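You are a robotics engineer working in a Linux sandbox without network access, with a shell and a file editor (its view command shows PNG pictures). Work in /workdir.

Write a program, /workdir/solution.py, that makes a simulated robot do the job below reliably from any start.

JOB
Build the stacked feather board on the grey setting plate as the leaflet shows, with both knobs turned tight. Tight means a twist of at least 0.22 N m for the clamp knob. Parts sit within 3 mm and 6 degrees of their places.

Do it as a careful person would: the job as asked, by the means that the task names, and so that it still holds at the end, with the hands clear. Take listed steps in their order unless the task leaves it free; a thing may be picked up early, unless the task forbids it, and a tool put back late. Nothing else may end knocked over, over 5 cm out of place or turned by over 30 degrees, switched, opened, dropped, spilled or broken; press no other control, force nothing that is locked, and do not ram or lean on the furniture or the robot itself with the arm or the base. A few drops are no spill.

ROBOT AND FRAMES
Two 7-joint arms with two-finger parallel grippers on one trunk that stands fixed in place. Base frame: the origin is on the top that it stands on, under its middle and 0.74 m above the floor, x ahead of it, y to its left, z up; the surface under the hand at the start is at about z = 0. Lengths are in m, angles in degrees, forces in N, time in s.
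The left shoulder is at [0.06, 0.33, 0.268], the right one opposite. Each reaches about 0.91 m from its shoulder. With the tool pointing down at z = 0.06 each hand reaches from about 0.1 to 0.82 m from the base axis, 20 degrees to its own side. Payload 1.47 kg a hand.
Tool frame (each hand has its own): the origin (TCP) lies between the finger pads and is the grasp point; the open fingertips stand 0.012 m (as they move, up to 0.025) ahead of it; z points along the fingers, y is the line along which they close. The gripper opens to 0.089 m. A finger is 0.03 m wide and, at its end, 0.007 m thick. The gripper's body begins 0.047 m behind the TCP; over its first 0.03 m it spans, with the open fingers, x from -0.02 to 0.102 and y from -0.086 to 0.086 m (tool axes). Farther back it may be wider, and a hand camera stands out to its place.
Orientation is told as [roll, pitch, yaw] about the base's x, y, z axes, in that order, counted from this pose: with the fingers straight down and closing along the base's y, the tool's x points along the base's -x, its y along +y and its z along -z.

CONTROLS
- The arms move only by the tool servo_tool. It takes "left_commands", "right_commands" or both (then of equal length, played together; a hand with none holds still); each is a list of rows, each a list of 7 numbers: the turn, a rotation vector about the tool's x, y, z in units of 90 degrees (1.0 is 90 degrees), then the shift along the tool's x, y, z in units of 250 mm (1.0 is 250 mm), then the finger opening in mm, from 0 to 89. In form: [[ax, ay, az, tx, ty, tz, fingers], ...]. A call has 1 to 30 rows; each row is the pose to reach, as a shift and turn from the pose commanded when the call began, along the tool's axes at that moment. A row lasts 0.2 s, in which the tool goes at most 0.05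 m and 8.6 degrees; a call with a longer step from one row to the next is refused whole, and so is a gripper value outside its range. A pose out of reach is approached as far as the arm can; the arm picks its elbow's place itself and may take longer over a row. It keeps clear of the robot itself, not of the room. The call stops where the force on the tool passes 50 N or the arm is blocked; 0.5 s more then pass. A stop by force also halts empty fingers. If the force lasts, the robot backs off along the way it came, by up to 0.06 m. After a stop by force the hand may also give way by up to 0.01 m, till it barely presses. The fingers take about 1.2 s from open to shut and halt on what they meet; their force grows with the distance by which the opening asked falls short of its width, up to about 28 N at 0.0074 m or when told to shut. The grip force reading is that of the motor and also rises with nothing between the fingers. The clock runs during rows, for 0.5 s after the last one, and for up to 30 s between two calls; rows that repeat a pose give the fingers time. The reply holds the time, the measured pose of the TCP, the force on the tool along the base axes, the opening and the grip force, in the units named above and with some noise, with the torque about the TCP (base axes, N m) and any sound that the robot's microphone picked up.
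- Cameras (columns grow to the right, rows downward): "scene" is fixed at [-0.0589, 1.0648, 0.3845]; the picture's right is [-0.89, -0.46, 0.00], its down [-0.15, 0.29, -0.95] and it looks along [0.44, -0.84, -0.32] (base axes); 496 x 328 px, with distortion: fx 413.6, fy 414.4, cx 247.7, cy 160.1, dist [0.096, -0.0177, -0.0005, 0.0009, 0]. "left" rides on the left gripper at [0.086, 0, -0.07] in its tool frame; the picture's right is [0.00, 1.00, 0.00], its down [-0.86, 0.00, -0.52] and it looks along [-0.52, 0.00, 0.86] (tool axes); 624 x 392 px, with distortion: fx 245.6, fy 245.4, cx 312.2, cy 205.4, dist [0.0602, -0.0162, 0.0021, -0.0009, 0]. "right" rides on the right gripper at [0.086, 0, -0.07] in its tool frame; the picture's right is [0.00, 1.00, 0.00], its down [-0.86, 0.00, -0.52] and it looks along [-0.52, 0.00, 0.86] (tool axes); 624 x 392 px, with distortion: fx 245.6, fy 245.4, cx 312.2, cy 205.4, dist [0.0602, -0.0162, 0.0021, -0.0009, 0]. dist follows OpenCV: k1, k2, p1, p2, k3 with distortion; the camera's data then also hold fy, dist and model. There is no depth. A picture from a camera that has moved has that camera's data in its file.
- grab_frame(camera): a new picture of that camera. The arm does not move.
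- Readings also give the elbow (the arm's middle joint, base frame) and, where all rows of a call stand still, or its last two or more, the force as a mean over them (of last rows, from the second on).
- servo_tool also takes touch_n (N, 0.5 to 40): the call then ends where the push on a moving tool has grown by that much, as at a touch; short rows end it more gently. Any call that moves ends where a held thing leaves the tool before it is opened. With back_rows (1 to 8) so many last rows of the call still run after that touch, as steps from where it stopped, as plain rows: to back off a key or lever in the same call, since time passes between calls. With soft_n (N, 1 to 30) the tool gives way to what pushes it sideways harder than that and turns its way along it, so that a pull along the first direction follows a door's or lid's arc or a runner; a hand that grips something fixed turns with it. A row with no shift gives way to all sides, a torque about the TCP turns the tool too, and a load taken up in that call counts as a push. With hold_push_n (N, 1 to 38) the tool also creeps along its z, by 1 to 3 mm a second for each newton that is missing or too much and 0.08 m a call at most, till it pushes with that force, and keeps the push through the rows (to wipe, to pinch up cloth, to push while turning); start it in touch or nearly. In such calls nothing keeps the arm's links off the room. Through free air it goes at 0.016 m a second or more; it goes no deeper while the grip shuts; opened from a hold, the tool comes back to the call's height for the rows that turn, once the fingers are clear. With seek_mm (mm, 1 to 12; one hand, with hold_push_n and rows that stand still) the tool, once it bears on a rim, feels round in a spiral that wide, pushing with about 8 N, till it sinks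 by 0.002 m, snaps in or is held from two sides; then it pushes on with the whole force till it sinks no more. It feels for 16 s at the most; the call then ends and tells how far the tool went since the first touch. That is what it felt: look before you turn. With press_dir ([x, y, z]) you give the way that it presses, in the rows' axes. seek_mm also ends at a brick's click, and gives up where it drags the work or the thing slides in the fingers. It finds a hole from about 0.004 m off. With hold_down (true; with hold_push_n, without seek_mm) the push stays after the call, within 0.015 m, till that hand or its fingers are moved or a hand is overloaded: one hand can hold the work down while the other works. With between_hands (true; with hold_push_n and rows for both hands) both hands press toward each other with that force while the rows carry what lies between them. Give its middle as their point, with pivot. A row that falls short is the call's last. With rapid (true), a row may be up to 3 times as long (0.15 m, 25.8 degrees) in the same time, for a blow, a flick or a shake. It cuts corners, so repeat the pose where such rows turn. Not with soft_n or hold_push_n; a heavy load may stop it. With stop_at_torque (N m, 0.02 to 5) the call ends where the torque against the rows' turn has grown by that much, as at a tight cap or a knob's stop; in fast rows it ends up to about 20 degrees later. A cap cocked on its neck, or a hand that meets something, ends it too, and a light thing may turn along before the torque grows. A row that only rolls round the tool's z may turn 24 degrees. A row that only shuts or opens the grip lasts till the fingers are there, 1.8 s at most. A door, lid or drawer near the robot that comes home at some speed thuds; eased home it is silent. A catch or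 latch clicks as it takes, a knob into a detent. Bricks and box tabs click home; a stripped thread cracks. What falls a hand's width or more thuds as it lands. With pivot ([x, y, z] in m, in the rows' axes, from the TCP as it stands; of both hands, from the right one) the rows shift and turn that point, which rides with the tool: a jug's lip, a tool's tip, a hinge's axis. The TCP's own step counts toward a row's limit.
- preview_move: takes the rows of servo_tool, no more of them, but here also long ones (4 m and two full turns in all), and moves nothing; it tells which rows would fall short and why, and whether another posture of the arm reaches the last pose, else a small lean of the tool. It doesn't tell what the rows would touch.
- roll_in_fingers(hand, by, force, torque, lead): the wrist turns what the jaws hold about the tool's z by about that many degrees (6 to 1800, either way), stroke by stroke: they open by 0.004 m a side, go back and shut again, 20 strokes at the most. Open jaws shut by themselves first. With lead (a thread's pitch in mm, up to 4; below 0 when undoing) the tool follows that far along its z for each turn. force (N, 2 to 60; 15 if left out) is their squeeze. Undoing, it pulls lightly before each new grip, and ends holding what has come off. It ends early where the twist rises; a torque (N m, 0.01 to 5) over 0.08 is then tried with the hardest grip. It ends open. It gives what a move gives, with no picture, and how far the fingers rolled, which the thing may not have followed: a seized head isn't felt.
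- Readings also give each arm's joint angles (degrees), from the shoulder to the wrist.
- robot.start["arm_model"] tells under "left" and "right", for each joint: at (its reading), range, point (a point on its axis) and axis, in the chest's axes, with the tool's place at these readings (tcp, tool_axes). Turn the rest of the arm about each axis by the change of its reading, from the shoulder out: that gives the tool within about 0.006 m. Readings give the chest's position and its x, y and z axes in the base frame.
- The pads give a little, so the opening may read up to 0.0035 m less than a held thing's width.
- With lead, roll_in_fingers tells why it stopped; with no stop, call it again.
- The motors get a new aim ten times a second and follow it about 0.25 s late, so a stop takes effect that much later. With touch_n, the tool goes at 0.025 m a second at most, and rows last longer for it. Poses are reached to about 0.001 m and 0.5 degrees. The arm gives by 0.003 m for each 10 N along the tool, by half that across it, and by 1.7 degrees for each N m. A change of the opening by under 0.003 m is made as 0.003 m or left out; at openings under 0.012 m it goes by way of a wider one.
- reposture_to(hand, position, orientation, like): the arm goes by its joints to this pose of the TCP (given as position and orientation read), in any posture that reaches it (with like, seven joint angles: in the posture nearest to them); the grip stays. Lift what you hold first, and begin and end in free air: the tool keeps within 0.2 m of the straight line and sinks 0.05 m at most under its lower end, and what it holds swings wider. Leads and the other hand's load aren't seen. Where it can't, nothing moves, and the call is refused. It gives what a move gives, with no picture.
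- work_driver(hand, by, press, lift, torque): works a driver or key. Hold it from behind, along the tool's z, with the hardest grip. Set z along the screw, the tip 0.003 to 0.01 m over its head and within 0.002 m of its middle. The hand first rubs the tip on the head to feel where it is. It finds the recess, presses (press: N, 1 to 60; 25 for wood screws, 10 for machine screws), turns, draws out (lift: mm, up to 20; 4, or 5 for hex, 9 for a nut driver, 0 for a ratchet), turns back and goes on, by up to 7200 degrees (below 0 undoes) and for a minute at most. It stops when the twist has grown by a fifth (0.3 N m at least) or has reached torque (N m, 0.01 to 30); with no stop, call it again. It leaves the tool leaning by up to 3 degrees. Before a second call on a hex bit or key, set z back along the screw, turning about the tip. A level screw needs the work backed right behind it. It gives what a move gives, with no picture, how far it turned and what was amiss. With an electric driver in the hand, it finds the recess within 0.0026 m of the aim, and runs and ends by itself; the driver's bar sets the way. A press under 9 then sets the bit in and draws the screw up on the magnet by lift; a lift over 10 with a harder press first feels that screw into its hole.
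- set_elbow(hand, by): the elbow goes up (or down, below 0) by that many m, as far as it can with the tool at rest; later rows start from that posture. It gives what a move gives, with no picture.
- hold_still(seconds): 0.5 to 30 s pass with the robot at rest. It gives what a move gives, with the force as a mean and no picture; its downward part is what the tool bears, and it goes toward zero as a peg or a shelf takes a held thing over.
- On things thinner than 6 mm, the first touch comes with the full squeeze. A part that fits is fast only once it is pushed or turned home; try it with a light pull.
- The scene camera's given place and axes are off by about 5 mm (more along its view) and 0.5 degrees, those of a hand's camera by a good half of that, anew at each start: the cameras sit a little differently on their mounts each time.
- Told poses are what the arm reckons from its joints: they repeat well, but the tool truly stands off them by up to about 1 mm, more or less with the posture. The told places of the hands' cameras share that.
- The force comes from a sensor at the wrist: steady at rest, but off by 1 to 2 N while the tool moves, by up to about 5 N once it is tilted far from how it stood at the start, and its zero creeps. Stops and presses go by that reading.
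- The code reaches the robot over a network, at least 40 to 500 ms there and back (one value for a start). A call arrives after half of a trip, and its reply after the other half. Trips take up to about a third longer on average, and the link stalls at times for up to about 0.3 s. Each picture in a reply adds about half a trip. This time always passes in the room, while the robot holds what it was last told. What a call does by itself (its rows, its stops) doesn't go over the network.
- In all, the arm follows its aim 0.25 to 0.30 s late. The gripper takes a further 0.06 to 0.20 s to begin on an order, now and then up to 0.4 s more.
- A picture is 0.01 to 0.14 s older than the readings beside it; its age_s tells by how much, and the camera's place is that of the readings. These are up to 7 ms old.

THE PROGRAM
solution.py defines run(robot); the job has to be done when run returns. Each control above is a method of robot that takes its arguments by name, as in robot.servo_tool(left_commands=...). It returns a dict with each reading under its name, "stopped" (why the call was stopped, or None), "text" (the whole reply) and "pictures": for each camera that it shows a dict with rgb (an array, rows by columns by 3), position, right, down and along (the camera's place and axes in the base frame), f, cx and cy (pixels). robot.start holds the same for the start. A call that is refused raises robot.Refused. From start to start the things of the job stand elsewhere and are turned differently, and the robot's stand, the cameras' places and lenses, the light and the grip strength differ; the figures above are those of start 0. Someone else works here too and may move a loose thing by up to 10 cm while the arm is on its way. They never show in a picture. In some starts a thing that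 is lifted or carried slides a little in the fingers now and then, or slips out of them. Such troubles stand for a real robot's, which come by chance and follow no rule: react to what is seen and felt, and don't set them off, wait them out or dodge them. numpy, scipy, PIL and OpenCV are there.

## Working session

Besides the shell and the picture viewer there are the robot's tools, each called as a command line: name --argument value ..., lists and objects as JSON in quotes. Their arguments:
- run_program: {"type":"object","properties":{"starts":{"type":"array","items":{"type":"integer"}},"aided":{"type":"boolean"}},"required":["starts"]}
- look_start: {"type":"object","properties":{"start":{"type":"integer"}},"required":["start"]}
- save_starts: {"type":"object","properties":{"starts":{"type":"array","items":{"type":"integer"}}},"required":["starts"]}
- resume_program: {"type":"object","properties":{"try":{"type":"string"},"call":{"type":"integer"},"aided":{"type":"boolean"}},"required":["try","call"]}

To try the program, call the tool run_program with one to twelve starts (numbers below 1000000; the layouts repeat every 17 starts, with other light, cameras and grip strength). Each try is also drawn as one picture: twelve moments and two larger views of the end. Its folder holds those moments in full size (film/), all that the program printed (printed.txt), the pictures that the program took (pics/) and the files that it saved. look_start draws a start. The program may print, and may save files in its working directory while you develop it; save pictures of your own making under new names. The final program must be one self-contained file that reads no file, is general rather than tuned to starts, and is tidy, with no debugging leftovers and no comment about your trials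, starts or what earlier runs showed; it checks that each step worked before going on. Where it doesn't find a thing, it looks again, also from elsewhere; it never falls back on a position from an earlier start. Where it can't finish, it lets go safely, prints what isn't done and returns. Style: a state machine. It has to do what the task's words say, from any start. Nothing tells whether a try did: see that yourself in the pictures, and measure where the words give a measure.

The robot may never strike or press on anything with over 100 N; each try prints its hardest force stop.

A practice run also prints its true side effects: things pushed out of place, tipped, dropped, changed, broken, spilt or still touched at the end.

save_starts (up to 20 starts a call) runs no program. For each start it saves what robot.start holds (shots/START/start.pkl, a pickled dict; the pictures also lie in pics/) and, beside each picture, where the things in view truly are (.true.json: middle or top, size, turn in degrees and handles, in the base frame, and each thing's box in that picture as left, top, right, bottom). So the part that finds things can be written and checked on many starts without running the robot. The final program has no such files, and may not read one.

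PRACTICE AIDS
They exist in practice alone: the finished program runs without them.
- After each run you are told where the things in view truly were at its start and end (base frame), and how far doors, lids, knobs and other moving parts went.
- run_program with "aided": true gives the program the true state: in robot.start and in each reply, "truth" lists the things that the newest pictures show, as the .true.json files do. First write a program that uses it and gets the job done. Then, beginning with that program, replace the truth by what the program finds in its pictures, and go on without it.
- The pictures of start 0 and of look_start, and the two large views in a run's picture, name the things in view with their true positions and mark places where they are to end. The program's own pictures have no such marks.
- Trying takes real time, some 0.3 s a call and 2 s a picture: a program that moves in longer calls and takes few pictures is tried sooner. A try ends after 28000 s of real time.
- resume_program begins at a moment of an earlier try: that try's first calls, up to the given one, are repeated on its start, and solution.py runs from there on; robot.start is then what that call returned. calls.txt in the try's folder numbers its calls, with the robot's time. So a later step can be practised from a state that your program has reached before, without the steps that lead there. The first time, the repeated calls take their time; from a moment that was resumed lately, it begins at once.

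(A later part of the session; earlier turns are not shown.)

```bash
cd /workdir; cat src/d_arm.py src/e_bench.py
```

```text
# ------------------------------------------------------------------ keeping clear
# Things in the room are rounded boxes (see block); what moves is rows of balls: x, y, z, radius.

class Solids:
    def __init__(self, boxes):
        frames = np.array([inv(T) for T, _, _ in boxes])
        self.turns, self.shifts = frames[:, :3, :3], frames[:, :3, 3:]
        self.halves = np.array([half for _, half, _ in boxes])[..., None]
        self.roundings = np.array([rounding for _, _, rounding in boxes])[:, None]

    def gaps(self, balls):
        outside = np.maximum(np.abs(self.turns @ balls[:, :3].T + self.shifts) - self.halves, 0)
        return (np.sqrt((outside ** 2).sum(1)) - self.roundings).min(0) - balls[:, 3]

    def gap(self, balls):
        return self.gaps(balls).min()


def carried(T, balls):
    return np.column_stack([apply(T, balls[:, :3]), balls[:, 3]])


@functools.lru_cache(None)
def hand_balls(opening):
    """The hand in the tool's frame at an opening in mm."""
    half, tip = opening / 2, tip_reach(opening) / MM
    balls = [(0, 0, -140, 42), (94, 0, -86, 20), (72, 0, -98, 14), (50, 0, -108, 14), (-45, 0, -105, 20)]
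    for side in (1, -1):
        balls += [(x, side * (half + 3.5), tip - z, 3.5) for x in (-11.5, -6, 0, 6, 11.5) for z in (3.5, 9)]
        balls += [(x, side * (half + 6.5), tip - z, 6.5) for x in (-8.5, 0, 8.5) for z in (18.5, 28, 38)]
        balls += [(0, side * (half + 18), tip - 52, 18), (0, side * (36 + half * 0.7), -52, 19),
                  (0, side * 24, -77, 32), (0, side * 22, -110, 38)]
    return np.array(balls) * MM


# ------------------------------------------------------------------ the arms

class Fault(Exception):
    """Something did not go as planned; the state machine decides what follows."""


class Chain:
    """An arm's kinematics."""

    MARGIN = np.array([10, 8, 10, 3, 10, 8, 7])

    def __init__(self, start, hand):
        model, chest = start["arm_model"][hand], np.array(start["chest position"])
        self.rest, self.limits = np.array(model["at"]), np.array(model["range"])
        self.points = np.array(model["point"]) + chest
        self.axes = np.array(model["axis"]) / norm(model["axis"])[:, None]
        self.tool = pose(model["tcp"] + chest,
                         Rotation.from_matrix(np.transpose(model["tool_axes"])).as_rotvec(degrees=True))
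        self.base = self.points[0, :2]

    def forward(self, joints):
        """The tool's frame, and a point on each joint's axis and its direction."""
        T, points, axes = np.eye(4), [], []
        for point, axis, angle in zip(self.points, self.axes, joints - self.rest):
            points.append(T[:3, :3] @ point + T[:3, 3])
            axes.append(T[:3, :3] @ axis)
            step = pose(turn=axis * angle)
            step[:3, 3] = point - step[:3, :3] @ point
            T = T @ step
        return T @ self.tool, np.array(points), np.array(axes)

    def follow(self, joints, goal, swing=None):
        """The nearest joint angles that reach the goal; swing tilts the elbow's axis by so many degrees."""
        for _ in range(30):
            T, points, axes = self.forward(joints)
            error = np.r_[goal[:3, 3] - T[:3, 3], 0.3 * np.radians(turn_of(goal @ inv(T)))]
            slope = np.vstack([np.cross(axes, T[:3, 3] - points).T, 0.3 * axes.T])
            if swing is not None:
                error = np.r_[error, 0.2 * (np.sin(np.radians(swing)) - axes[3, 2])]
                slope = np.vstack([slope, 0.2 * np.cross(axes, axes[3])[:, 2] * (np.arange(7) < 3)])
            if norm(error) < 3e-4:
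                return joints
            step = np.degrees(slope.T @ np.linalg.solve(slope @ slope.T + 2e-4 * np.eye(len(error)), error))
            joints = joints + step * min(1, 20 / np.abs(step).max())
        return None

    def posture(self, goal, swing):
        """Joint angles for the goal with the elbow up, or None."""
        wrist = apply(goal, (0, 0, -0.2))[:2] - self.base
        far = norm(wrist)
        if not 0.13 < far < 0.73:
            return None
        joints = np.array([np.degrees(np.arctan2(wrist[1], wrist[0])) * self.axes[0, 2],
                           130 * (far - 0.35), 0, 205 - 190 * far, 0, 45, 0])
        T, _, axes = self.forward(joints)
        joints[6] = np.degrees(np.arctan2(np.cross(T[:3, 0], goal[:3, 0]) @ axes[6], T[:3, 0] @ goal[:3, 0]))
        joints = self.follow(joints, goal, swing)
        if joints is not None:
            joints[::2] = wrap(joints[::2])
        return joints if self.allows(joints) else None

    def allows(self, joints):
        return joints is not None and np.all((joints > self.limits[:, 0] + self.MARGIN)
                                             & (joints < self.limits[:, 1] - self.MARGIN))

    def balls(self, joints):
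        """The tool's frame, and the links from the shoulder to the wrist as balls."""
        T, points, axes = self.forward(joints)
        forearm = axes[4] * (axes[4] @ (points[4] - points[3]))
        middles = [*np.linspace(points[1], points[2], 5), points[3],
                   *np.linspace(points[4] - forearm, points[4], 5), apply(T, (0, 0, -0.21))]
        return T, np.column_stack([middles, [0.07] * 6 + [0.055] * 6])

    def column(self, margin=0):
        """The arm's foot, with its flange."""
        x, y = self.base / MM
        return [block(x, y, 135, 0, 0, 270, 0, 52 + margin), block(x, y, 4, 0, 0, 0, 0, 30)] + [
            block(x, y, 4, 110, 44, 0, yaw, 5) for yaw in (0, 45, 90, 135)]


class Arm:
    """One arm: its latest readings, the pose it was told to take, and its ways of moving."""

    def __init__(self, robot, hand):
        self.robot, self.hand = robot, hand
        self.chain = Chain(robot.start, hand)
        self.read(robot.start)
        self.aim, self.opening = self.pose, 89.0
        self.told_mount = inv(self.pose) @ camera_frame(robot.start["pictures"][hand])
        self.mount = self.told_mount.copy()

    def read(self, reply):
        def value(name):
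            return np.array(reply[f"{self.hand}_{name}"], float)

        turn = Rotation.from_euler("xyz", value("orientation"), degrees=True).as_rotvec(degrees=True)
        self.pose = pose(value("position"), turn) @ DOWN
        self.joints, self.gap, self.moment = value("joint angles"), value("opening") / MM, value("moment")
        self.force = value("mean force" if f"{self.hand}_mean force" in reply else "ft_force")
        self.stopped, self.text = reply["stopped"], reply.get("text", "")

    def view_of(self, picture):
        tool = camera_frame(picture) @ inv(self.told_mount)
        tool[:3, 3] = self.pose[:3, 3]
        return View(picture, tool, self.mount, self.gap)

    def look(self):
        return self.view_of(self.robot.grab_frame(camera=self.hand)["pictures"][self.hand])

    def rows(self, poses):
        steps = [inv(self.aim) @ T for T in poses]
        return {self.hand + "_commands": [np.r_[turn_of(step) / 90, step[:3, 3] / 0.25, self.opening].tolist()
                                          for step in steps]}

    def servo(self, poses, **options):
        self.read(self.robot.servo_tool(**self.rows(poses), **options))
        self.aim = self.pose if self.stopped else poses[-1]

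    def line(self, goal, step):
        change = inv(self.aim) @ goal
        shift, turn = change[:3, 3], turn_of(change)
        count = int(np.ceil(max(norm(shift) / step, norm(turn) / 7, 1)))
        return [self.aim @ pose(shift * k / count, turn * k / count) for k in range(1, count + 1)]

    def glide(self, goal, step=0.02):
        """Goes straight to the goal through free air."""
        poses = self.line(goal, step)
        for first in range(0, len(poses), 30):
            self.servo(poses[first:first + 30])
            if self.stopped or apart(self.pose, self.aim) > 0.005:
                raise Fault(f"the {self.hand} hand did not get there ({self.stopped})")

    def rise(self, height):
        self.glide(raised(self.aim, max(height - self.aim[2, 3], 0)))

    def feel(self, goal, force, step=0.004):
        """Goes straight toward the goal till it meets something; says whether it did."""
        way = [self.aim] + self.line(goal, 0.0002)
        self.servo(self.line(goal, step), touch_n=force)
        if self.stopped and "row's line" in self.stopped:
            self.aim = min(way, key=lambda T: norm(T[:3, 3] - self.pose[:3, 3]))
        return bool(self.stopped)

    def miss(self, goal, point):
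        """How far a point of the tool's frame lies from where the goal would have it."""
        return apply(self.pose, point) - apply(goal, point)

    def settle(self, goal, point, tolerance):
        """Comes down to the goal from a little above, again and again, till the point is where it should be."""
        for attempt in range(8):
            aim = goal if attempt == 0 else pose(-0.5 * self.miss(goal, point)) @ self.aim
            self.servo([raised(aim, height * MM) for height in (5, 5, 3.3, 1.6, 0)])
            if norm(self.miss(goal, point)[:2]) < tolerance:
                break

    def can_glide(self, goal):
        return "fall short" not in self.robot.preview_move(**self.rows(self.line(goal, 0.03)))["text"]

    def set_fingers(self, opening):
        self.opening = float(opening)
        self.servo([self.aim] * 2)

    def reposture(self, joints, goal):
        angles = Rotation.from_matrix((goal @ DOWN)[:3, :3]).as_euler("xyz", degrees=True)
        self.read(self.robot.reposture_to(hand=self.hand, position=goal[:3, 3].tolist(),
                                          orientation=angles.tolist(), like=joints.tolist()))
        self.aim = self.pose if self.stopped else goal
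        if self.stopped:
            raise Fault(f"the {self.hand} arm was stopped ({self.stopped})")


# ------------------------------------------------------------------ the bench

class Part:
    def __init__(self, shape, T):
        self.shape, self.pose = shape, T

    def boxes(self):
        return [(self.pose @ T, half, rounding) for T, half, rounding in self.shape.bulk]


def corners_of(box):
    T, half, rounding = box
    return apply(T, np.array(list(itertools.product((-1, 1), repeat=3))) * (half + rounding))


def ahead_of(view):
    """The middle of the patch of table that a view shows best."""
    camera = view.camera
    return camera[:2, 3] + 0.8 * camera[2, 3] * camera[:2, 2]


def find_plate(views):
    found = [pair for view in views for pair in detect(view, PLATE, ahead_of(view), 0.3)]
    return max(found, key=lambda pair: pair[1])[0] if found else None


def plate_edges(view, T):
    """The plate's edges that stand out from this side: its far rim, the groove and the screws at its corners."""
    outer = rim(PLATE.outline, 18, 3)
    return np.vstack([outer[~facing(view, T, outer)], rim(PLATE.holes[0], 18, 3, True),
                      *[rim(screw, 18.7, 1.2, True) for screw in PLATE.holes[1:]]])


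def calibrate(views, plate):
    """A camera's place on its hand and the plate's pose, from views of the plate all round."""
    def unknowns(x):
        return (views[0].mount @ pose(x[:3] * [3, 3, 5] * MM, x[3:6] * 0.4),
                plate @ flat(x[6] * 4 * MM, x[7] * 4 * MM, 0, x[8]))

    def place(x):
        mount, T = unknowns(x)
        return [inv(view.tool @ mount) @ T for view in views]

    x, _, match = align([(view, plate_edges(view, plate)) for view in views], place, 9, (12, 8, 5, 3, 2, 1.5))
    return *unknowns(x), match


class Bench:
    """What is known of the bench: bare table, things to keep clear of, and the loose parts."""

    def __init__(self, views, plate):
        self.plate = Part(PLATE, plate)
        self.cells = grid((0, -0.9), (0.85, 1.1), 0, LEAFLET.grain)
        seen, wood, paper = np.zeros((3, *self.cells.shape[:2]), np.float32)
        for view in views:
            near = norm(self.cells - view.camera[:3, 3]) < 0.6
            for total, colour in ((wood, WOOD), (paper, PAPER)):
                value, visible = plan_view(view, colour(*np.moveaxis(view.tint, -1, 0)), self.cells)
                total += value * (visible & near)
            seen += visible & near
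        patches = ndimage.label(ndimage.binary_opening(wood > 0.7, iterations=2))[0]
        self.bare = np.isin(patches, np.flatnonzero(np.bincount(patches.ravel()) > 1500)) & (patches > 0)
        self.fixtures, self.loose, self.built = self.plate.boxes(), [], []
        self.add_wall_and_leaflets(np.where(self.bare, 0, np.where(paper > 0.5, 1, 0.8)).astype(np.float32))
        self.gather(views, (BAR, BODY))
        self.add_foreign_things((seen > 0) & (wood < 0.7), paper > 0.5)
        self.gather(views, (FEATHER, SPACER, KNOB))

    def add_wall_and_leaflets(self, paper):
        rear = self.cells[0, self.bare.sum(0) > 8, 0].max()
        self.fixtures.append(block(rear / MM + 500, 0, 0, 1000, 4000, 2000))
        for T, _ in best_places(paper, self.cells, LEAFLET, 0.25):
            if self.plate.pose[0, 3] + 0.1 < T[0, 3] < rear - 0.1:
                self.fixtures += Part(LEAFLET, T).boxes()

    def add_foreign_things(self, covered, paper):
        """Whatever else covers a long patch of the table is taken for a tall thing of another job."""
        table = np.zeros(covered.shape, np.uint8)
        cv2.fillConvexPoly(table, cv2.convexHull(np.argwhere(self.bare)[:, ::-1].astype(np.int32)), 1)
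        covered &= ndimage.binary_erosion(table, iterations=3) & (self.cells[..., 0] > 0.14)
        known = Solids(self.fixtures + [box for part in self.loose for box in part.boxes()])
        covered[covered] = known.gaps(np.column_stack([self.cells[covered], np.zeros(covered.sum())])) > 0.025
        blobs, count = ndimage.label(ndimage.binary_opening(covered, iterations=2))
        for label in range(1, count + 1):
            places = self.cells[blobs == label][:, :2] / MM
            if np.ptp(places, axis=0).max() > 90:
                height = 270 if paper[blobs == label].mean() > 0.3 else 130
                self.fixtures += [block(*(band.min(0) + band.max(0)) / 2, 0, *np.ptp(band, axis=0), 2 * height, 0, 8)
                                  for band in np.array_split(places, 3)]

    def is_open(self, T):
        """Whether a loose part could lie here: on the table, and not within something else."""
        return T[0, 3] > 0.03 and Solids(self.fixtures).gap(np.array([[*T[:2, 3], 0.01, 0]])) > 0.008

    def gather(self, views, shapes):
        """Takes, for each shape, the finds that the views agree on most."""
        for shape in shapes:
            finds = [pair for view in views for pair in detect(view, shape, ahead_of(view), 0.3)
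                     if self.is_open(pair[0])]
            for _ in range(NEEDED[shape]):
                if finds:
                    best = max(finds, key=lambda pair: pair[1] + sum(
                        match for T, match in finds if apart(T, pair[0]) < 0.008
                        and abs(wrap(yaw_of(T) - yaw_of(pair[0]), shape.period or 1)) < 10))[0]
                    self.loose.append(Part(shape, best))
                    finds = [pair for pair in finds if apart(pair[0], best) > shape.radius * 0.8]

    def boxes(self, but=None):
        return self.fixtures + [box for part in self.loose + self.built if part is not but for box in part.boxes()]

    def masked(self, view, part, also=()):
        """The view less what is hidden by things that stand as high as the part's top, or higher."""
        level = part.pose[2, 3] + part.shape.height - 0.002
        others = [corners_of(box) for other in {part, *self.loose, *self.built, *also} for box in other.boxes()
                  if other is not part or box[2] > 0 and part.shape is BAR]
        return view.without([corners for corners in others if corners[:, 2].max() > level], 1)

    def refit(self, view, part, spread, also=(), reaches=(5, 3, 2, 1.5)):
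        """Fits a part where it is thought to be."""
        edges = plate_edges(view, part.pose) if part.shape is PLATE else part.shape.edges
        return fit([(self.masked(view, part, also), edges)], part.pose, spread, reaches)

    def free_spots(self, part):
        """Places on the bare table with room around them for the part, the nearest to the plate first."""
        room = ndimage.distance_transform_edt(self.bare) * LEAFLET.grain
        spots = self.cells[::4, ::4][room[::4, ::4] > min(part.shape.radius, 0.05)]
        gaps = Solids(self.boxes(part)).gaps(np.column_stack([spots, np.zeros(len(spots))]))
        spots = spots[(gaps > part.shape.radius + 0.015) & (spots[:, 0] > 0.25)]
        return spots[np.argsort(norm(spots - self.plate.pose[:3, 3]) + 0.3 * norm(spots - part.pose[:3, 3]))]

    def update(self, view, middle, span=0.13):
        """Brings the loose parts near `middle` up to date; returns those that the view shows."""
        shown = []
        for part in [part for part in self.loose if norm(part.pose[:2, 3] - middle) < span]:
            result = self.refit(view, part, (3, 3, 0, 0, 0, 4 if part.shape.period else 0), reaches=(7, 5, 3, 2, 1.5))
            print("   see", part.shape.name, part.pose[:2, 3], "d %.1f seen %.2f match %.2f" % (apart(result.pose, part.pose) / MM, result.seen, result.match)) if norm(part.pose[:2, 3] - middle) < 0.01 or result.match < 0.7 and result.seen > 0.5 else 0  #dbg
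            if result.seen > 0.5 and result.match > LOOKS[part.shape][2] - 0.08:
                part.pose = result.pose
                shown.append(part)
            elif result.seen > 0.85 and result.match < 0.45:
                self.loose.remove(part)
        for shape in NEEDED:
            if sum(part.shape is shape for part in shown + self.built) < NEEDED[shape]:
                for T, _ in detect(view, shape, middle, span):
                    if self.is_open(T) and all(apart(T, part.pose) > 0.012 for part in shown):
                        self.loose = [part for part in self.loose if part in shown or part.shape is not shape
                                      or apart(T, part.pose) > shape.radius]
                        shown.append(Part(shape, T))
                        self.loose.append(shown[-1])
        return shown
```

```bash
cd /workdir; cat src/f_plan.py
```

```text
# ------------------------------------------------------------------ ways to hold the parts

Grasp = collections.namedtuple("Grasp", "frame width opening cost")
HOVER = 0.17


def grasp(x, y, z, yaw, width, lean, cost=0.0):
    """The fingertips at x, y, z (mm) of a part, the tool leaning about the line along which they close."""
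    tip = flat(x * MM, y * MM, (z + 15 * abs(np.sin(np.radians(lean)))) * MM, yaw) @ DOWN @ pose(turn=(0, lean, 0))
    return Grasp(tip @ pose((0, 0, -tip_reach(width))), width, width + 16, cost + abs(lean) / 10)


def knob_grasps(leans):
    """One jaw lies on a lobe and the other across two."""
    return [grasp(1.8 * np.cos(np.radians(lobe)), 1.8 * np.sin(np.radians(lobe)), 9, lobe + side, 40, lean)
            for lobe in range(0, 360, 72) for side in (90, 270) for lean in leans]


def rail_grasps(xs, leans):
    return [grasp(x, y, 5.5, yaw, width, lean, cost + abs(x) / 20) for y, width, cost in ((-32.5, 33, 0), (37, 22, 0.3))
            for yaw in (0, 180) for x in xs for lean in leans]


LEANS = (0, 15, -15, 28, -28, 40, -40)
FITTING_GRASPS = {  # holds in which a part can be fitted
    BAR: [grasp(-25, 0, 4, 0, 19, 0), grasp(25, 0, 4, 180, 19, 0)],
    BODY: rail_grasps((0, -15, 15), (0,)),
    FEATHER: [grasp(-12.25, -23.2, 4, 240, 7.8, 0), grasp(-13.25, -24.9, 2, 240, 7.8, -12, 2)],
    SPACER: [grasp(0, 0, 10, yaw, 28, 0) for yaw in range(0, 360, 30)],
    KNOB: knob_grasps((0,)),
}
SHIFTING_GRASPS = {  # holds in which a part can be put elsewhere on the table
    BAR: [grasp(side * 25, 0, 2, 90 + side * 90, 19, lean) for side in (1, -1) for lean in (0, 12)],
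    BODY: rail_grasps((0, -25, 25), LEANS[:5]),
    FEATHER: [grasp(x, y, 2.5, yaw + turn, width, lean, cost)
              for x, y, yaw, width, cost in ((-12.25, -23.2, 240, 7.8, 0), (-10, -11.5, -12, 51, 1.5))
              for turn in (0, 180) for lean in LEANS],
    SPACER: [grasp(0, 0, 6, yaw, 28, lean) for yaw in range(0, 360, 30) for lean in LEANS],
    KNOB: knob_grasps(LEANS),
}


def load_balls(shape, in_hand):
    """A held part as balls in the tool's frame."""
    corners = np.array(list(itertools.product((-1, 0, 1), (-1, 1), (-1, 1))))
    return np.vstack([np.column_stack([apply(in_hand @ T, corners * half), np.full(len(corners), rounding + 0.008)])
                      for T, half, rounding in shape.bulk])


# ------------------------------------------------------------------ planning moves

Reach = collections.namedtuple("Reach", "goal hover joints gap")


class Planner:
    """Finds postures and routes for one arm among given boxes."""

    def __init__(self, chain, boxes):
        self.chain, self.room, self.room_and_foot = chain, Solids(boxes), Solids(boxes + chain.column())

    def hand_gap(self, T, balls):
        balls = carried(T, balls)
        above_table = (balls[:, 2] - balls[:, 3])[balls[:, 3] > 0.01].min()
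        return min(self.room_and_foot.gap(balls), above_table)

    def links_clear(self, joints):
        return self.chain.allows(joints) and self.room.gap(self.chain.balls(joints)[1]) > 0.005

    def stance(self, goal, above=()):
        """Joint angles at the last of the poses `above`, from which the tool can go through them to the goal."""
        for swing in (0, 15, -15, 30, -30, 45, -45):
            joints = self.chain.posture(goal, swing)
            for T in above:
                joints = self.chain.follow(joints, T) if self.links_clear(joints) else None
            if self.links_clear(joints):
                return joints
        return None

    def reach(self, goal, opening, least=0.003):
        """A straight way down to the goal with the fingers at this opening, or None."""
        height = max(HOVER - goal[2, 3], 0.06)
        gap = min(self.hand_gap(raised(goal, share * height), hand_balls(opening))
                  for share in (0, 0.05, 0.1, 0.2, 0.35, 0.5, 0.75, 1))
        above = [raised(goal, share * height) for share in (0.25, 0.5, 0.75, 1)]
        joints = self.stance(goal, above) if gap > least else None
        return None if joints is None else Reach(goal, above[-1], joints, gap)

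    def route(self, start, end, balls):
        """The joint angles to stop at on a clear way from start to end, or None."""
        def drawn_in(joints):
            T = self.chain.forward(joints)[0]
            out = T[:2, 3] - self.chain.base
            return self.chain.follow(joints, flat(*self.chain.base + out * 0.34 / norm(out), 0.27,
                                                  yaw_of(T @ DOWN)) @ DOWN, 0)

        def gap(joints):
            T, links = self.chain.balls(joints)
            return min(self.hand_gap(T, balls), self.room.gap(links))

        least = min(0.02, gap(start), gap(end)) - 0.004
        for via in ([], [(start + end) / 2], [start], [end], [start, end]):
            stops = [start, *map(drawn_in, via), end]
            if all(map(self.chain.allows, stops[1:-1])) and all(
                    gap(joints) > least for a, b in zip(stops, stops[1:]) for joints in np.linspace(a, b, 20)):
                return [stop for a, b in zip(stops, stops[1:])
                        for stop in np.linspace(a, b, 2 + int(abs(a[0] - b[0]) / 75))[1:]]
        return None
```

```bash
cd /workdir; cat src/g_job.py
```

```text
# ------------------------------------------------------------------ the job

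Step = collections.namedtuple("Step", "shape tier x")
STEPS = [Step(BAR, 0, 0),
         Step(BODY, 0, 0), *[Step(FEATHER, 0, x) for x in POCKET_X], *[Step(SPACER, 0, x) for x in STUD_X],
         Step(BODY, 1, 0), *[Step(FEATHER, 1, x) for x in POCKET_X], *[Step(KNOB, 1, x) for x in STUD_X]]
TIER_Z = (9 * MM, 56 * MM)

# How a part goes in: the heights over its seat (m) at which it enters and at which it is let go, the
# push (N) that tells of a miss, and the offsets (mm) at which it is tried.
Fitting = collections.namedtuple("Fitting", "mouth let_go force offsets")
ROUND_ABOUT = [(0, 0), (0, 0), (0.6, 0), (-0.6, 0), (0, 0.6), (0, -0.6), (1, 0.5), (-1, -0.5), (1, -0.5), (-1, 0.5)]
FITTINGS = {
    BAR: Fitting(0.009, 0.0065, 2, [(0, y) for y in (0, 0, 0.5, -0.5, 0.5, -0.5, 1, -1)]),
    BODY: Fitting(None, 0.0005, 6, [(x, 0) for x in (0, 0.9, -0.9, 1.8, -1.8, 2.7, -2.7)]),
    FEATHER: Fitting(0.016, 0.0005, 2.5, ROUND_ABOUT),
    SPACER: Fitting(None, 0.0005, 6, [(0, 0)] * 3),
    KNOB: Fitting(None, 0.014, 6, [(0, 0)] * 3),
}

Plan = collections.namedtuple("Plan", "arm part hold pick place target step")


class Job:
    """The state machine. Each state is a method that returns the next one."""

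    def __init__(self, robot):
        self.robot = robot
        self.arms = [Arm(robot, "left"), Arm(robot, "right")]
        self.crew, self.views, self.parked = [], [], set()
        self.plate = self.bench = self.plan = self.in_hand = None
        self.placed, self.failed, self.attempt = {}, collections.Counter(), 0

    def run(self, state):
        while state:
            debug_state(self, state)  #dbg
            state = state()

    # ---- where things belong

    @property
    def step(self):
        return next((step for step in STEPS if step not in self.placed), None)

    def seat(self, step):
        """The pose in which a step's part belongs, from the measured poses of the parts under it."""
        def under(other):
            return self.placed[other].pose if other in self.placed else self.seat(other)

        if step.shape is BAR:
            return self.plate @ GROOVE
        if step.shape is FEATHER:
            return under(Step(BODY, step.tier, 0)) @ flat(step.x * MM, -49.15 * MM, 3 * MM)
        on_body = 0 if step.shape is BODY else BODY.height
        return under(STEPS[0]) @ flat(step.x * MM, 0, TIER_Z[step.tier] + on_body)

    def mouth(self, step):
        """How high over its seat a step's part enters: the rim of its pocket, or the tips of the studs."""
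        return FITTINGS[step.shape].mouth or GROOVE[2, 3] + STUD_TOP - self.seat(step)[2, 3]

    def finished_boxes(self):
        return [box for step in STEPS for box in Part(step.shape, self.seat(step)).boxes()]

    # ---- getting about

    def planner(self, arm, but=None, others_parked=True, more=()):
        if self.bench:
            boxes = self.bench.boxes(but)
        else:
            boxes = [block(0, 0, 0, 3000, 3000, 200), block(980, 0, 0, 1000, 3000, 480)]
        for other in self.arms:
            if other is not arm:
                boxes = boxes + other.chain.column(20)
                if not others_parked:
                    T, links = other.chain.balls(other.joints)
                    boxes += [(pose(ball[:3]), np.zeros(3), ball[3])
                              for ball in [*links, *carried(T, hand_balls(89))] if ball[3] > 0.012]
        return Planner(arm.chain, boxes + list(more))

    def travel(self, arm, joints, goal, make_room=True):
        """Takes an arm by its joints to a posture, after parking the other one."""
        for other in self.arms:
            if make_room and other is not arm and other not in self.parked:
                self.park(other)
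        balls, held = hand_balls(round(arm.opening)), None
        if self.in_hand is not None and arm is self.plan.arm:
            held = self.plan.part
            balls = np.vstack([balls, load_balls(held.shape, self.in_hand)])
        stops = self.planner(arm, held, others_parked=False).route(arm.joints, joints, balls)
        if stops is None:
            raise Fault(f"the {arm.hand} arm has no clear route")
        self.parked.discard(arm)
        for stop in stops[:-1]:
            arm.reposture(stop, arm.chain.forward(stop)[0])
        arm.reposture(joints, goal)

    def park(self, arm):
        bearing = np.copysign(52, arm.chain.base[1])
        goal = flat(*arm.chain.base, 0.3, bearing) @ flat(0.42, 0, 0, 180) @ DOWN
        self.travel(arm, arm.chain.posture(goal, 0), goal, make_room=False)
        self.parked.add(arm)

    def look_from(self, arm, x, y, z, yaw):
        """A view from this place, or None where the arm cannot get there."""
        goal = flat(x, y, z, yaw) @ DOWN
        planner = self.planner(arm)
        joints = planner.stance(goal) if planner.hand_gap(goal, hand_balls(89)) > 0.01 else None
        if joints is None:
            return None
        self.travel(arm, joints, goal)
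        return arm.look()

    # ---- making plans

    def placings(self, arm, step):
        """For each hold with which the arm can fit the step's part: hold, reach and target."""
        planner, seat, found = self.planner(arm), self.seat(step), []
        for hold in FITTING_GRASPS[step.shape]:
            options = []
            for turn in range(0, 360, step.shape.period or 30):
                target = seat @ flat(0, 0, 0, turn)
                goal = raised(target, FITTINGS[step.shape].let_go) @ hold.frame
                reach = planner.reach(goal, hold.width + 6, 0.0015)
                if reach:
                    options.append((abs(reach.joints[6]), turn, reach, target))
            if options:
                found.append((hold, *min(options)[2:]))
        return found

    def fitting_plan(self, step, parts, placings):
        """The best way to take one of the parts straight to its seat, or None."""
        plans = []
        for part, arm in itertools.product(parts, placings):
            planner = self.planner(arm, part)
            for hold, place, target in placings[arm]:
                pick = planner.reach(part.pose @ hold.frame, hold.opening)
                if pick:
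                    cost = (hold.cost + (arm in self.parked) + max(0, 1 - pick.gap / 0.01) + 2 * self.failed[part, arm]
                            + abs(pick.joints[6] - place.joints[6]) / 500)
                    plans.append((cost, Plan(arm, part, hold, pick, place, target, step)))
        return min(plans, key=lambda pair: pair[0])[1] if plans else None

    def picks(self, part, more=()):
        """The ways to lift a part off the table, the handiest first: arm, hold and reach."""
        planners = {arm: self.planner(arm, part, more=more) for arm in self.crew}
        for hold, arm in sorted(itertools.product(SHIFTING_GRASPS[part.shape], self.crew),
                                key=lambda pair: pair[0].cost + 2 * self.failed[part, pair[1]]):
            pick = planners[arm].reach(part.pose @ hold.frame, hold.opening)
            if pick:
                yield arm, hold, pick

    def shifting_plan(self, part, fitters):
        """A way to put the part where one of the pairs of arm and hold can take it later, or None."""
        picks = list(itertools.islice(self.picks(part), 8))
        planners = {arm: self.planner(arm, part, more=self.finished_boxes()) for arm in self.crew}
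        for spot, yaw in itertools.product(self.bench.free_spots(part)[:120:3] if picks else (), range(0, 360, 30)):
            target = flat(*spot, yaw)
            if any(planners[arm].reach(target @ hold.frame, hold.opening, 0.01) for arm, hold in fitters):
                for arm, hold, pick in picks:
                    place = planners[arm].reach(target @ hold.frame, hold.opening)
                    if place:
                        return Plan(arm, part, hold, pick, place, target, None)
        return None

    # ---- states: getting to know the bench

    def seek_plate(self):
        left, right = self.arms
        for arm, y, yaw in ((left, 0.17, 0), (left, 0.5, 0), (left, 0.3, 90), (right, -0.2, -20), (left, 0.62, 90)):
            view = self.look_from(arm, 0.3, y, 0.26, yaw)
            self.plate = find_plate([view]) if view else None
            if self.plate is not None:
                self.views.append((arm, view))
                return self.survey
        raise Fault("the setting plate is not in sight")

    def survey(self):
        """Each arm that reaches the plate looks over its side of the bench and checks its camera on the plate."""
        x, y = self.plate[:2, 3]
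        crew = [arm for arm in self.arms if norm(arm.chain.base - (x, y)) < 0.7]
        stations = [(y + dy, np.copysign(90, dy)) for dy in (0.3, 0.13, 0.01, -0.1, -0.27, -0.44)]
        for arm in crew:
            views = [self.look_from(arm, 0.34, station, 0.26, yaw) for station, yaw in stations
                     if arm is min(crew, key=lambda other: abs(other.chain.base[1] - station))]
            self.views += [(arm, view) for view in views if view]
            views = [self.look_from(arm, x + dx, y + dy, z, yaw) for dx, dy, z, yaw in (
                (0, -0.05, 0.2, -90), (0.03, 0, 0.15, 180), (0, 0.04, 0.17, 90), (0.03, -0.02, 0.2, 20),
                (0.02, -0.16, 0.18, 90))]
            views = [view for view in views if view] + [view for owner, view in self.views
                                                        if owner is arm and apart(view.camera, self.plate) < 0.3]
            mount, plate, match = calibrate(views, self.plate)
            pickle.dump([dict(rgb=v.rgb.astype(np.uint8), f=v.focal[0], fy=v.focal[1], cx=v.centre[0], cy=v.centre[1], dist=v.dist, tool=v.tool, mount=v.mount.copy()) for v in views], open(f"cal_{arm.hand}.pkl", "wb"))  #dbg
            print("calibrated", arm.hand, len(views), mount[:3, 3] / MM, plate[:2, 3] / MM, yaw_of(plate), match)  #dbg
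            if match > 0.7:
                arm.mount[:], self.plate = mount, plate
                self.crew.append(arm)
        self.bench = Bench([view for _, view in self.views], self.plate)
        print(collections.Counter(part.shape.name for part in self.bench.loose))  #dbg
        return self.choose

    def search(self):
        """Looks over the bench anew, from other sides, till a part for the next step turns up."""
        shape, y = self.step.shape, self.plate[1, 3]
        for x, yaw in ((0.44, 0), (0.3, 180)):
            for dy in (-0.36, -0.12, 0.12, 0.36):
                for arm in sorted(self.crew, key=lambda arm: abs(arm.chain.base[1] - y - dy)):
                    view = self.look_from(arm, x, y + dy, 0.22, yaw)
                    if view:
                        self.bench.update(view, ahead_of(view), 0.25)
                        break
                if any(part.shape is shape for part in self.bench.loose):
                    return self.choose
        raise Fault(f"no {shape.name} is to be found")

    # ---- states: fetching a part

    def choose(self):
        """Picks the part, the arm and the hold for the next step, or for a part that has to be shifted first."""
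        step = self.step
        if step is None:
            return self.finish
        parts = [part for part in self.bench.loose if part.shape is step.shape]
        if not parts:
            return self.search
        for part in self.bench.loose if not self.placed else ():
            if part.shape is not BAR and not any(self.picks(part, self.finished_boxes())):
                self.plan = self.shifting_plan(part, [(arm, FITTING_GRASPS[part.shape][0]) for arm in self.crew])
                if self.plan:
                    return self.approach
        placings = {arm: self.placings(arm, step) for arm in self.crew}
        self.plan = self.fitting_plan(step, parts, placings)
        for part in parts:
            self.plan = self.plan or self.shifting_plan(
                part, [(arm, hold) for arm in self.crew for hold, _, _ in placings[arm]])
        if not self.plan:
            raise Fault(f"no {step.shape.name} can be reached")
        return self.approach

    def approach(self):
        """Looks at the part from above; it may have been moved since it was last seen."""
        arm, part, hold, pick = self.plan[:4]
        print("  ", self.plan.step and self.plan.step[1:], part.shape.name, part.pose[:2, 3], arm.hand, pick.joints.round(), "gap", round(pick.gap / MM), "lean", round(tilt_of(hold.frame)))  #dbg
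        self.travel(arm, pick.joints, pick.hover)
        arm.set_fingers(hold.opening)
        expected = part.pose
        if part not in self.bench.update(arm.look(), expected[:2, 3]):
            raise Fault(f"the {part.shape.name} is not where it was")
        return self.take

    def take(self):
        arm, part, hold, pick = self.plan[:4]
        goal = part.pose @ hold.frame
        if not arm.can_glide(goal):
            raise Fault("out of reach")
        arm.glide(raised(goal, arm.aim[2, 3] - goal[2, 3]))
        arm.glide(raised(goal, 0.028))
        if arm.feel(goal, 4):
            raise Fault("the fingers met something")
        arm.set_fingers(0)
        print("   gap %.1f" % arm.gap, (arm.pose[:3, 3] - goal[:3, 3]) / MM, arm.force)  #dbg
        self.in_hand = inv(raised(goal, arm.pose[2, 3] - goal[2, 3])) @ part.pose
        arm.rise(pick.hover[2, 3])
        return self.carry

    def carry(self):
        arm, place = self.plan.arm, self.plan.place
        debug_look(self, arm, "lifted")  #dbg
        self.travel(arm, place.joints, place.hover)
        print("   gap %.1f" % arm.gap, arm.force, arm.moment)  #dbg
        self.attempt = 0
        return self.line_up if self.plan.step else self.set_down

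    def set_down(self):
        """Puts the held part on the table."""
        arm, part, hold, _, place, target, _ = self.plan
        goal = target @ inv(self.in_hand)
        arm.glide(raised(goal, 0.02))
        arm.feel(goal, 3)
        arm.set_fingers(hold.opening)
        part.pose, self.in_hand = target, None
        arm.rise(place.hover[2, 3])
        self.bench.update(arm.look(), target[:2, 3])
        return self.choose

    # ---- states: fitting a part

    def line_up(self):
        """Holds the part over its seat and measures both in one picture."""
        arm, part, hold, _, place, target, step = self.plan
        arm.glide(raised(target, self.mouth(step) + 0.012) @ inv(self.in_hand))
        view = arm.look()
        part.pose = view.tool @ self.in_hand
        base = self.placed[Step(BODY, step.tier, 0)] if step.shape is FEATHER else self.bench.plate
        found = self.bench.refit(view, base, (2, 2, 1.5, 0, 0, 1) if step.shape is FEATHER else (1, 1, 1, 0, 0, 0.2))
        d = inv(base.pose) @ found.pose; print("   base", d[:3, 3] / MM, turn_of(d), "%.2f %.2f" % found[1:])  #dbg
        guess, seen = raised(part.pose, found.pose[2, 3] - base.pose[2, 3]), self.bench.masked(view, part)
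        held = fit([(seen, edges) for edges in silhouette(view, part.shape, guess)], guess,
                   (2, 1, 0, 0, 0, 0), (7, 5, 3, 2.5), inv(self.in_hand))
        d = self.in_hand @ inv(guess) @ held.pose @ inv(self.in_hand); print("   held", d[:3, 3] / MM, turn_of(d), "%.2f %.2f" % held[1:])  #dbg
        debug_save(self, view, "lineup", held=held.pose, base=found.pose)  #dbg
        self.sighted = found.pose @ inv(base.pose) @ target @ inv(held.pose) @ part.pose
        return self.enter

    def enter(self):
        """Tries the part's leading end in the mouth of its seat, with a light touch."""
        arm, part, hold, _, _, _, step = self.plan
        fitting = FITTINGS[part.shape]
        if self.attempt == len(fitting.offsets):
            raise Fault(f"the {part.shape.name} does not go in")
        side = np.sign(hold.frame[0, 3]) * (part.shape is BAR)
        lead = np.array([0.095 * side, 0.0065 * (part.shape is FEATHER), 0])
        dip = pose(lead * 0.98, (0, 2 * side, 0)) @ inv(pose(lead)) if side else np.eye(4)
        mouth = self.sighted @ flat(*np.array(fitting.offsets[self.attempt]) * MM, self.mouth(step))
        goal, point = mouth @ dip @ inv(self.in_hand), apply(self.in_hand, lead)
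        arm.settle(raised(goal, 0.0018), point, 0.25 * MM)
        before = arm.force  #dbg
        touched = arm.feel(raised(arm.aim, -0.006), fitting.force, 0.0013)
        print("   enter", fitting.offsets[self.attempt], arm.miss(goal, point) / MM, arm.force - before, touched)  #dbg
        debug_look(self, arm, "entered")  #dbg
        if part.shape is BAR and not touched:
            arm.glide(arm.aim @ self.in_hand @ flat(side * 0.0023, 0) @ inv(self.in_hand), 0.001)
            touched = arm.feel(mouth @ flat(side * 0.0003, 0, -0.0022) @ inv(self.in_hand), 5, 0.001)
            print("   level", touched, arm.force - before)  #dbg
        if part.shape is KNOB:
            return self.screw
        if part.shape is SPACER and touched:
            arm.servo([arm.aim] * 2, hold_push_n=6, seek_mm=4)
            print(arm.text)  #dbg
            touched = arm.pose[2, 3] > goal[2, 3] - 0.003
        self.attempt += 1
        return self.line_up if touched else self.lower

    def lower(self):
        arm, part, hold, _, place, _, _ = self.plan
        goal = raised(self.sighted, FITTINGS[part.shape].let_go) @ inv(self.in_hand)
        arm.feel(raised(arm.aim, goal[2, 3] - arm.pose[2, 3]), 6)
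        print("   lowered", (arm.pose[:3, 3] - goal[:3, 3]) / MM, arm.force, bool(arm.stopped))  #dbg
        arm.set_fingers(hold.width + 6)
        self.in_hand = None
        arm.glide(raised(arm.aim, 0.02), 0.01)
        arm.rise(place.hover[2, 3])
        return self.check

    def screw(self):
        raise SystemExit

    def check(self):
        arm, part, _, _, _, target, step = self.plan
        part.pose = self.seat(step)
        self.bench.loose.remove(part)
        self.bench.built.append(part)
        self.placed[step] = part
        view = arm.look()
        plate = self.bench.refit(view, self.bench.plate, (1.5, 1.5, 1.5, 0, 0, 0.4))
        d = inv(self.plate) @ plate.pose; print("   plate", d[:3, 3] / MM, turn_of(d), "%.2f %.2f" % plate[1:])  #dbg
        view.tool = self.plate @ inv(plate.pose) @ view.tool
        for other in [self.placed[Step(BODY, step.tier, 0)], part] if step.shape is FEATHER else [part]:
            if other is part:
                part.pose = self.seat(step)
            found = self.bench.refit(view, other, (2, 2, 0, 0, 0, 2 if other.shape.period else 0))
            d = inv(part.pose if other is part else self.seat(Step(BODY, step.tier, 0))) @ found.pose; print("   check", other.shape.name, d[:3, 3] / MM, turn_of(d), "%.2f %.2f" % found[1:])  #dbg
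            other.pose = found.pose
        debug_save(self, view, "check", held=part.pose)  #dbg
        return self.choose

    def finish(self):
        return None


def run(robot):
    job = Job(robot)
    job.run(job.seek_plate)
```

```bash
cd /workdir; cat dev/debug.py; cat dev/lib.py; cat dev/testplan.py; cat dev/x1.py; ls runs; ls runs/018*; ./lg 018 | tail -30
```

```text
import pickle, os, sys, traceback
np.set_printoptions(precision=2, suppress=True, linewidth=200)
CALLS = [0]; SAVED = []; STOP_AT = globals().get('STOP_AT')
SHAPES = {s.name: s for s in (PLATE, BAR, BODY, FEATHER, SPACER, KNOB)}
Shape.__reduce__ = lambda s: (shape_named, (s.name,))
def shape_named(n): return SHAPES[n]
class Counting:
    def __init__(s, r): s.r = r; s.start = r.start; s.Refused = r.Refused; s.last = r.start
    def __getattr__(s, n):
        f = getattr(s.r, n)
        def g(**k):
            CALLS[0] += 1
            out = f(**k)
            if 't' in out: s.last = out
            return out
        return g
class P(pickle.Pickler):
    def persistent_id(s, o):
        if isinstance(o, Counting): return 'robot'
        if isinstance(o, Shape): return 'shape:' + o.name
        if isinstance(o, type) and globals().get(o.__name__) is o and o.__module__ == Job.__module__: return 'class:' + o.__name__
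def debug_state(job, state):
    n = state.__name__
    if n in ('choose', 'line_up', 'screw') or n.startswith('recover'):
        if n != 'line_up': print(f'[{n} call {CALLS[0]} t {job.robot.last["t"]:.0f}]')
        v = job.views; job.views = []
        with open(f'state_{CALLS[0]}.pkl', 'wb') as f: P(f).dump((job, n, CALLS[0]))
        job.views = v
    if STOP_AT and n == 'choose' and len(job.placed) >= STOP_AT: raise SystemExit
def debug_save(job, view, tag, **more):
    SAVED.append(dict(tag=tag, call=CALLS[0], step=STEPS.index(job.step) if job.step else -1, rgb=view.rgb.astype(np.uint8), focal=view.focal, centre=view.centre, dist=view.dist, tool=view.tool, mount=view.mount.copy(), gap=job.plan.arm.gap if job.plan else 89,
        in_hand=job.in_hand, target=job.plan.target if job.plan else None, built=[(p.shape.name, p.pose) for p in job.bench.built], loose=[(p.shape.name, p.pose) for p in job.bench.loose], plate=job.plate, **more))
def debug_look(job, arm, tag, **more):
    debug_save(job, arm.look(), tag, **more)
def run(robot):
    robot = Counting(robot)
    sys.stdout = open('log.txt', 'w', buffering=1)
    try:
        if globals().get('RESUME'):
            class U(pickle.Unpickler):
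                def persistent_load(s, k): return robot if k == 'robot' else SHAPES[k[6:]] if k.startswith('shape:') else globals()[k[6:]]
            import io, base64, zlib
            job, n, CALLS[0] = U(io.BytesIO(zlib.decompress(base64.b64decode(RESUME)))).load()
            job.run(getattr(job, globals().get('RESUME_STATE') or n))
        else:
            job = Job(robot); job.run(job.seek_plate)
    except SystemExit: pass
    except Exception: traceback.print_exc(file=sys.stdout)
    pickle.dump(SAVED, open('views.pkl', 'wb'))
    sys.stdout = sys.__stdout__
import glob,pickle,json,time,sys
exec(''.join(open(f).read() for f in sorted(glob.glob('/workdir/src/[a-z]_*.py'))))
np.set_printoptions(precision=3,suppress=True,linewidth=170)
def load(f): return pickle.load(open(f,'rb'))
_a=np.radians(31.1); CAM=np.eye(4); CAM[:3,:3]=np.array([[0,1,0],[-np.cos(_a),0,-np.sin(_a)],[-np.sin(_a),0,np.cos(_a)]]).T; CAM[:3,3]=[0.086,0,-0.07]
def mkview(p,g=88.8): return View(p,camera_frame(p)@inv(CAM),CAM,g)
OFF={'feather':(-0.008,-0.0115),'feather board body':(0,-0.007),'clamp knob':(0.002,0),'spacer':(0,0),'mitre bar':(0,0)}
SH={'feather':FEATHER,'feather board body':BODY,'clamp knob':KNOB,'spacer':SPACER,'mitre bar':BAR}
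def true_pose(t): return flat(t['centre'][0],t['centre'][1],t['foot_top_z'][0],t['yaw'])@flat(-OFF[t['name']][0],-OFF[t['name']][1])
def overlay(v,items,k=2.0,crop=None,mask=False,gamma=1.0):
    im=v.rgb[...,::-1].copy()
    if mask: im[v.hidden>0]=im[v.hidden>0]*0.7+[40,0,40]
    im=cv2.resize((255*(im/255)**gamma).clip(0,255).astype(np.uint8),None,fx=k,fy=k,interpolation=cv2.INTER_CUBIC)
    for P,col in items:
        for u in v.project(P): cv2.circle(im,tuple(int(x) for x in ((u+0.5)*k-0.5)*16),12,col,-1,cv2.LINE_AA,4)
    if crop: im=im[int(crop[1]*k):int(crop[3]*k),int(crop[0]*k):int(crop[2]*k)]
    return im[::-1,::-1]
def sheet(ims,n,name='a'):
    ims=list(ims)
    while len(ims)%n: ims.append(ims[0]*0)
    cv2.imwrite(f'/workdir/v/{name}.png',np.vstack([np.hstack(ims[i:i+n]) for i in range(0,len(ims),n)]))
class Fake:
    def __init__(s,start): s.start=start
def survey(s):
    d=load(sorted(glob.glob(f'/workdir/runs/00[789]_start{s}/survey.pkl'))[-1])
    arms={h:Arm(Fake(d['start']),h) for h in ('left','right')}
    truth={}
    for w in d['views']:
        arms[w['hand']].pose=w['pose']; w['view']=arms[w['hand']].view_of(w['pic'])
    for t in sum([w['truth'] or [] for w in d['views']],list(d['start'].get('truth',[]))):
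        truth[(t['name'],tuple(np.round(t['centre'],3)))]=t
    return d,arms,list(truth.values())
SN={s.name:s for s in (PLATE,BAR,BODY,FEATHER,SPACER,KNOB)}
def views(run):
    L=load(glob.glob(f'/workdir/runs/{run}*/views.pkl')[0])
    for w in L:
        w['view']=View(dict(rgb=w['rgb'],f=w['focal'][0],fy=w['focal'][1],cx=w['centre'][0],cy=w['centre'][1],dist=w['dist']),w['tool'],w['mount'],w['gap'])
    return L
def show(w,k=1.25,crop=None,gamma=0.8,mask=False):
    sh=STEPS[w['step']].shape; it=[]
    if 'held' in w: it.append((apply(w['held'],sh.edges[:,:3]),(0,0,255)))
    elif w['in_hand'] is not None: it.append((apply(w['tool']@w['in_hand'],sh.edges[:,:3]),(0,255,255)))
    if 'base' in w: it.append((apply(w['base'],(BODY if sh is FEATHER else PLATE).edges[:,:3]),(255,0,0)))
    im=np.ascontiguousarray(overlay(w['view'],it,k,crop,mask,gamma)); cv2.putText(im,f"{w['tag']} s{w['step']} c{w['call']}",(5,15),0,0.5,(255,255,255)); return im
from lib import *
from multiprocessing import Pool
SN={s.name:s for s in NEEDED}
def one(s):
    t0=time.time(); d,arms,truth=survey(s); b=load(f'bench{s}.pkl'); out=[]
    loose=[Part(SN[n],T) for n,T in b['loose']]; built=[]; P=b['plate']@GROOVE
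    steps=[(BAR,raised(P,0.0065))]
    for z in (9,56):
        B=P@flat(0,0,z*MM); steps+=[(BODY,B)]+[(FEATHER,B@flat(x*MM,-48.8*MM,3*MM)) for x in POCKET_X]
        steps+=[(SPACER if z==9 else KNOB,B@flat(x*MM,0,(19 if z==9 else 33)*MM)) for x in STUD_X]
    crew=[a for a in arms.values() if norm(a.chain.base-P[:2,3])<0.7]
    line=''
    for sh,T in steps:
        def pl(a,ex): return Planner(a.chain,b['fixtures']+[x for p in loose+built if p is not ex for x in p.boxes()]+[x for o in arms.values() if o is not a for x in o.chain.column()])
        places={}
        for a in crew:
            p=pl(a,None)
            for k,g in enumerate(FITTING_GRASPS[sh]):
                for yaw in ({360:[0],180:[0,180]}.get(sh.period,range(0,360,30))):
                    r=p.reach(T@flat(0,0,0,yaw)@g.frame,g.width+6,0.0015)
                    if r: places[a.hand,k]=r; break
        got=None
        for (h,k),r in sorted(places.items(),key=lambda kv:FITTING_GRASPS[sh][kv[0][1]].cost):
            g=FITTING_GRASPS[sh][k]
            for part in loose:
                if part.shape is sh and not got and pl(arms[h],part).reach(part.pose@g.frame,g.opening): got=(h[0]+('' if g.cost<1 else '*'),part)
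            if got: break
        if not places: out.append(f'   NO PLACE {sh.name} {T[:3,3]}')
        if not got:
            for g in sorted(SHIFTING_GRASPS[sh],key=lambda g:g.cost):
                for a in crew:
                    for part in loose:
                        if part.shape is sh and not got:
                            r=pl(a,part).reach(part.pose@g.frame,g.opening)
                            if r: got=('X',part); out.append(f'   shift {sh.name} {part.pose[:2,3]} {a.hand} w{g.width} lean {tilt_of(g.frame):.0f} gap {r.gap*1000:.0f} {r.joints.round()}')
                if got: break
        if not got:
            part=[p for p in loose if p.shape is sh][0]; out.append(f'   NO PICK {sh.name} {[p.pose[:2,3] for p in loose if p.shape is sh]}'); got=('!',part)
        line+=got[0]; loose.remove(got[1]); built.append(Part(sh,T if sh is not KNOB else raised(T,-0.014)))
    return s,line,out,time.time()-t0
if __name__=='__main__':
    with Pool(2) as p:
        for s,line,out,t in p.imap(one,[int(a) for a in sys.argv[1:]] or range(17)):
            print(s,line,round(t)); [print(o) for o in out]

def _exp(self):
    left, arm = self.arms
    self.choose(); pick = self.plan.pick
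    print(pick.hover[:3, 3], yaw_of(pick.hover @ DOWN))
    try: self.approach()
    except Exception as e: print(e)
    print(arm.joints, arm.pose[:3, 3], left.joints)
    for bearing, r in ((66, 0.28), (100, 0.3), (30, 0.45)):
        goal = flat(*left.chain.base, 0.3, bearing) @ flat(r, 0, 0, 180) @ DOWN
        left.reposture(left.chain.posture(goal, 0), goal)
        for T in (pick.hover, pick.goal, pick.hover @ flat(0, 0, 0, 90), flat(0.03, -0.02) @ pick.hover):
            print(bearing, self.robot.preview_move(**arm.rows(arm.line(T, 0.03)))["text"][:300])
Job.exp = _exp
002_start6
003_start0
004_start0
005_start9
006_start9
007_start0
007_start8
008_start1
008_start2
008_start3
008_start4
008_start5
008_start6
008_start7
008_start8
009_start10
009_start11
009_start12
009_start13
009_start14
009_start15
009_start16
009_start9
010_start0
011_start0
012_start0
013_start0
014_start0
015_start0
016_start0
017_start0
018_start0
calls.txt
film
film.png
log.txt
pics
printed.txt
solution.py
state_342.pkl
state_355.pkl
state_369.pkl
state_382.pkl
state_399.pkl
state_410.pkl
state_425.pkl
state_436.pkl
state_447.pkl
views.pkl
 lowered [0.1 -0.2 -0.3] [1.1 -0.1 1.1] False
 check body [0.81 -0.58 0. ] [0. 0. 0.29] 0.60 0.96
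 check feather [-0.09 0.42 0. ] [0. 0. 0.24] 0.68 0.95
[choose call 447 t 620]
 (1, 8.0) feather [0.12 -0.21] left [81. 18. 0. 103. 0. 58. -103.] gap 19 lean 0
Traceback (most recent call last):
 File "solution.py", line 1314, in run
 job.run(getattr(job, globals().get('RESUME_STATE') or n))
 ~~~~~~~^^^^^^^^^^^^^^^^^^^^^^^^^^^^^^^^^^^^^^^^^^^^^^^^^^
 File "solution.py", line 931, in run
 state = state()
 File "solution.py", line 1137, in approach
 self.travel(arm, pick.joints, pick.hover)
 ~~~~~~~~~~~^^^^^^^^^^^^^^^^^^^^^^^^^^^^^^
 File "solution.py", line 989, in travel
 arm.reposture(joints, goal)
 ~~~~~~~~~~~~~^^^^^^^^^^^^^^
 File "solution.py", line 627, in reposture
 self.read(self.robot.reposture_to(hand=self.hand, position=goal[:3, 3].tolist(),
 ~~~~~~~~~~~~~~~~~~~~~~~^^^^^^^^^^^^^^^^^^^^^^^^^^^^^^^^^^^^^^^^^^^^^^^
 File "solution.py", line 1283, in g
 out = f(**k)
Refused: it found no way there; nothing moved
```

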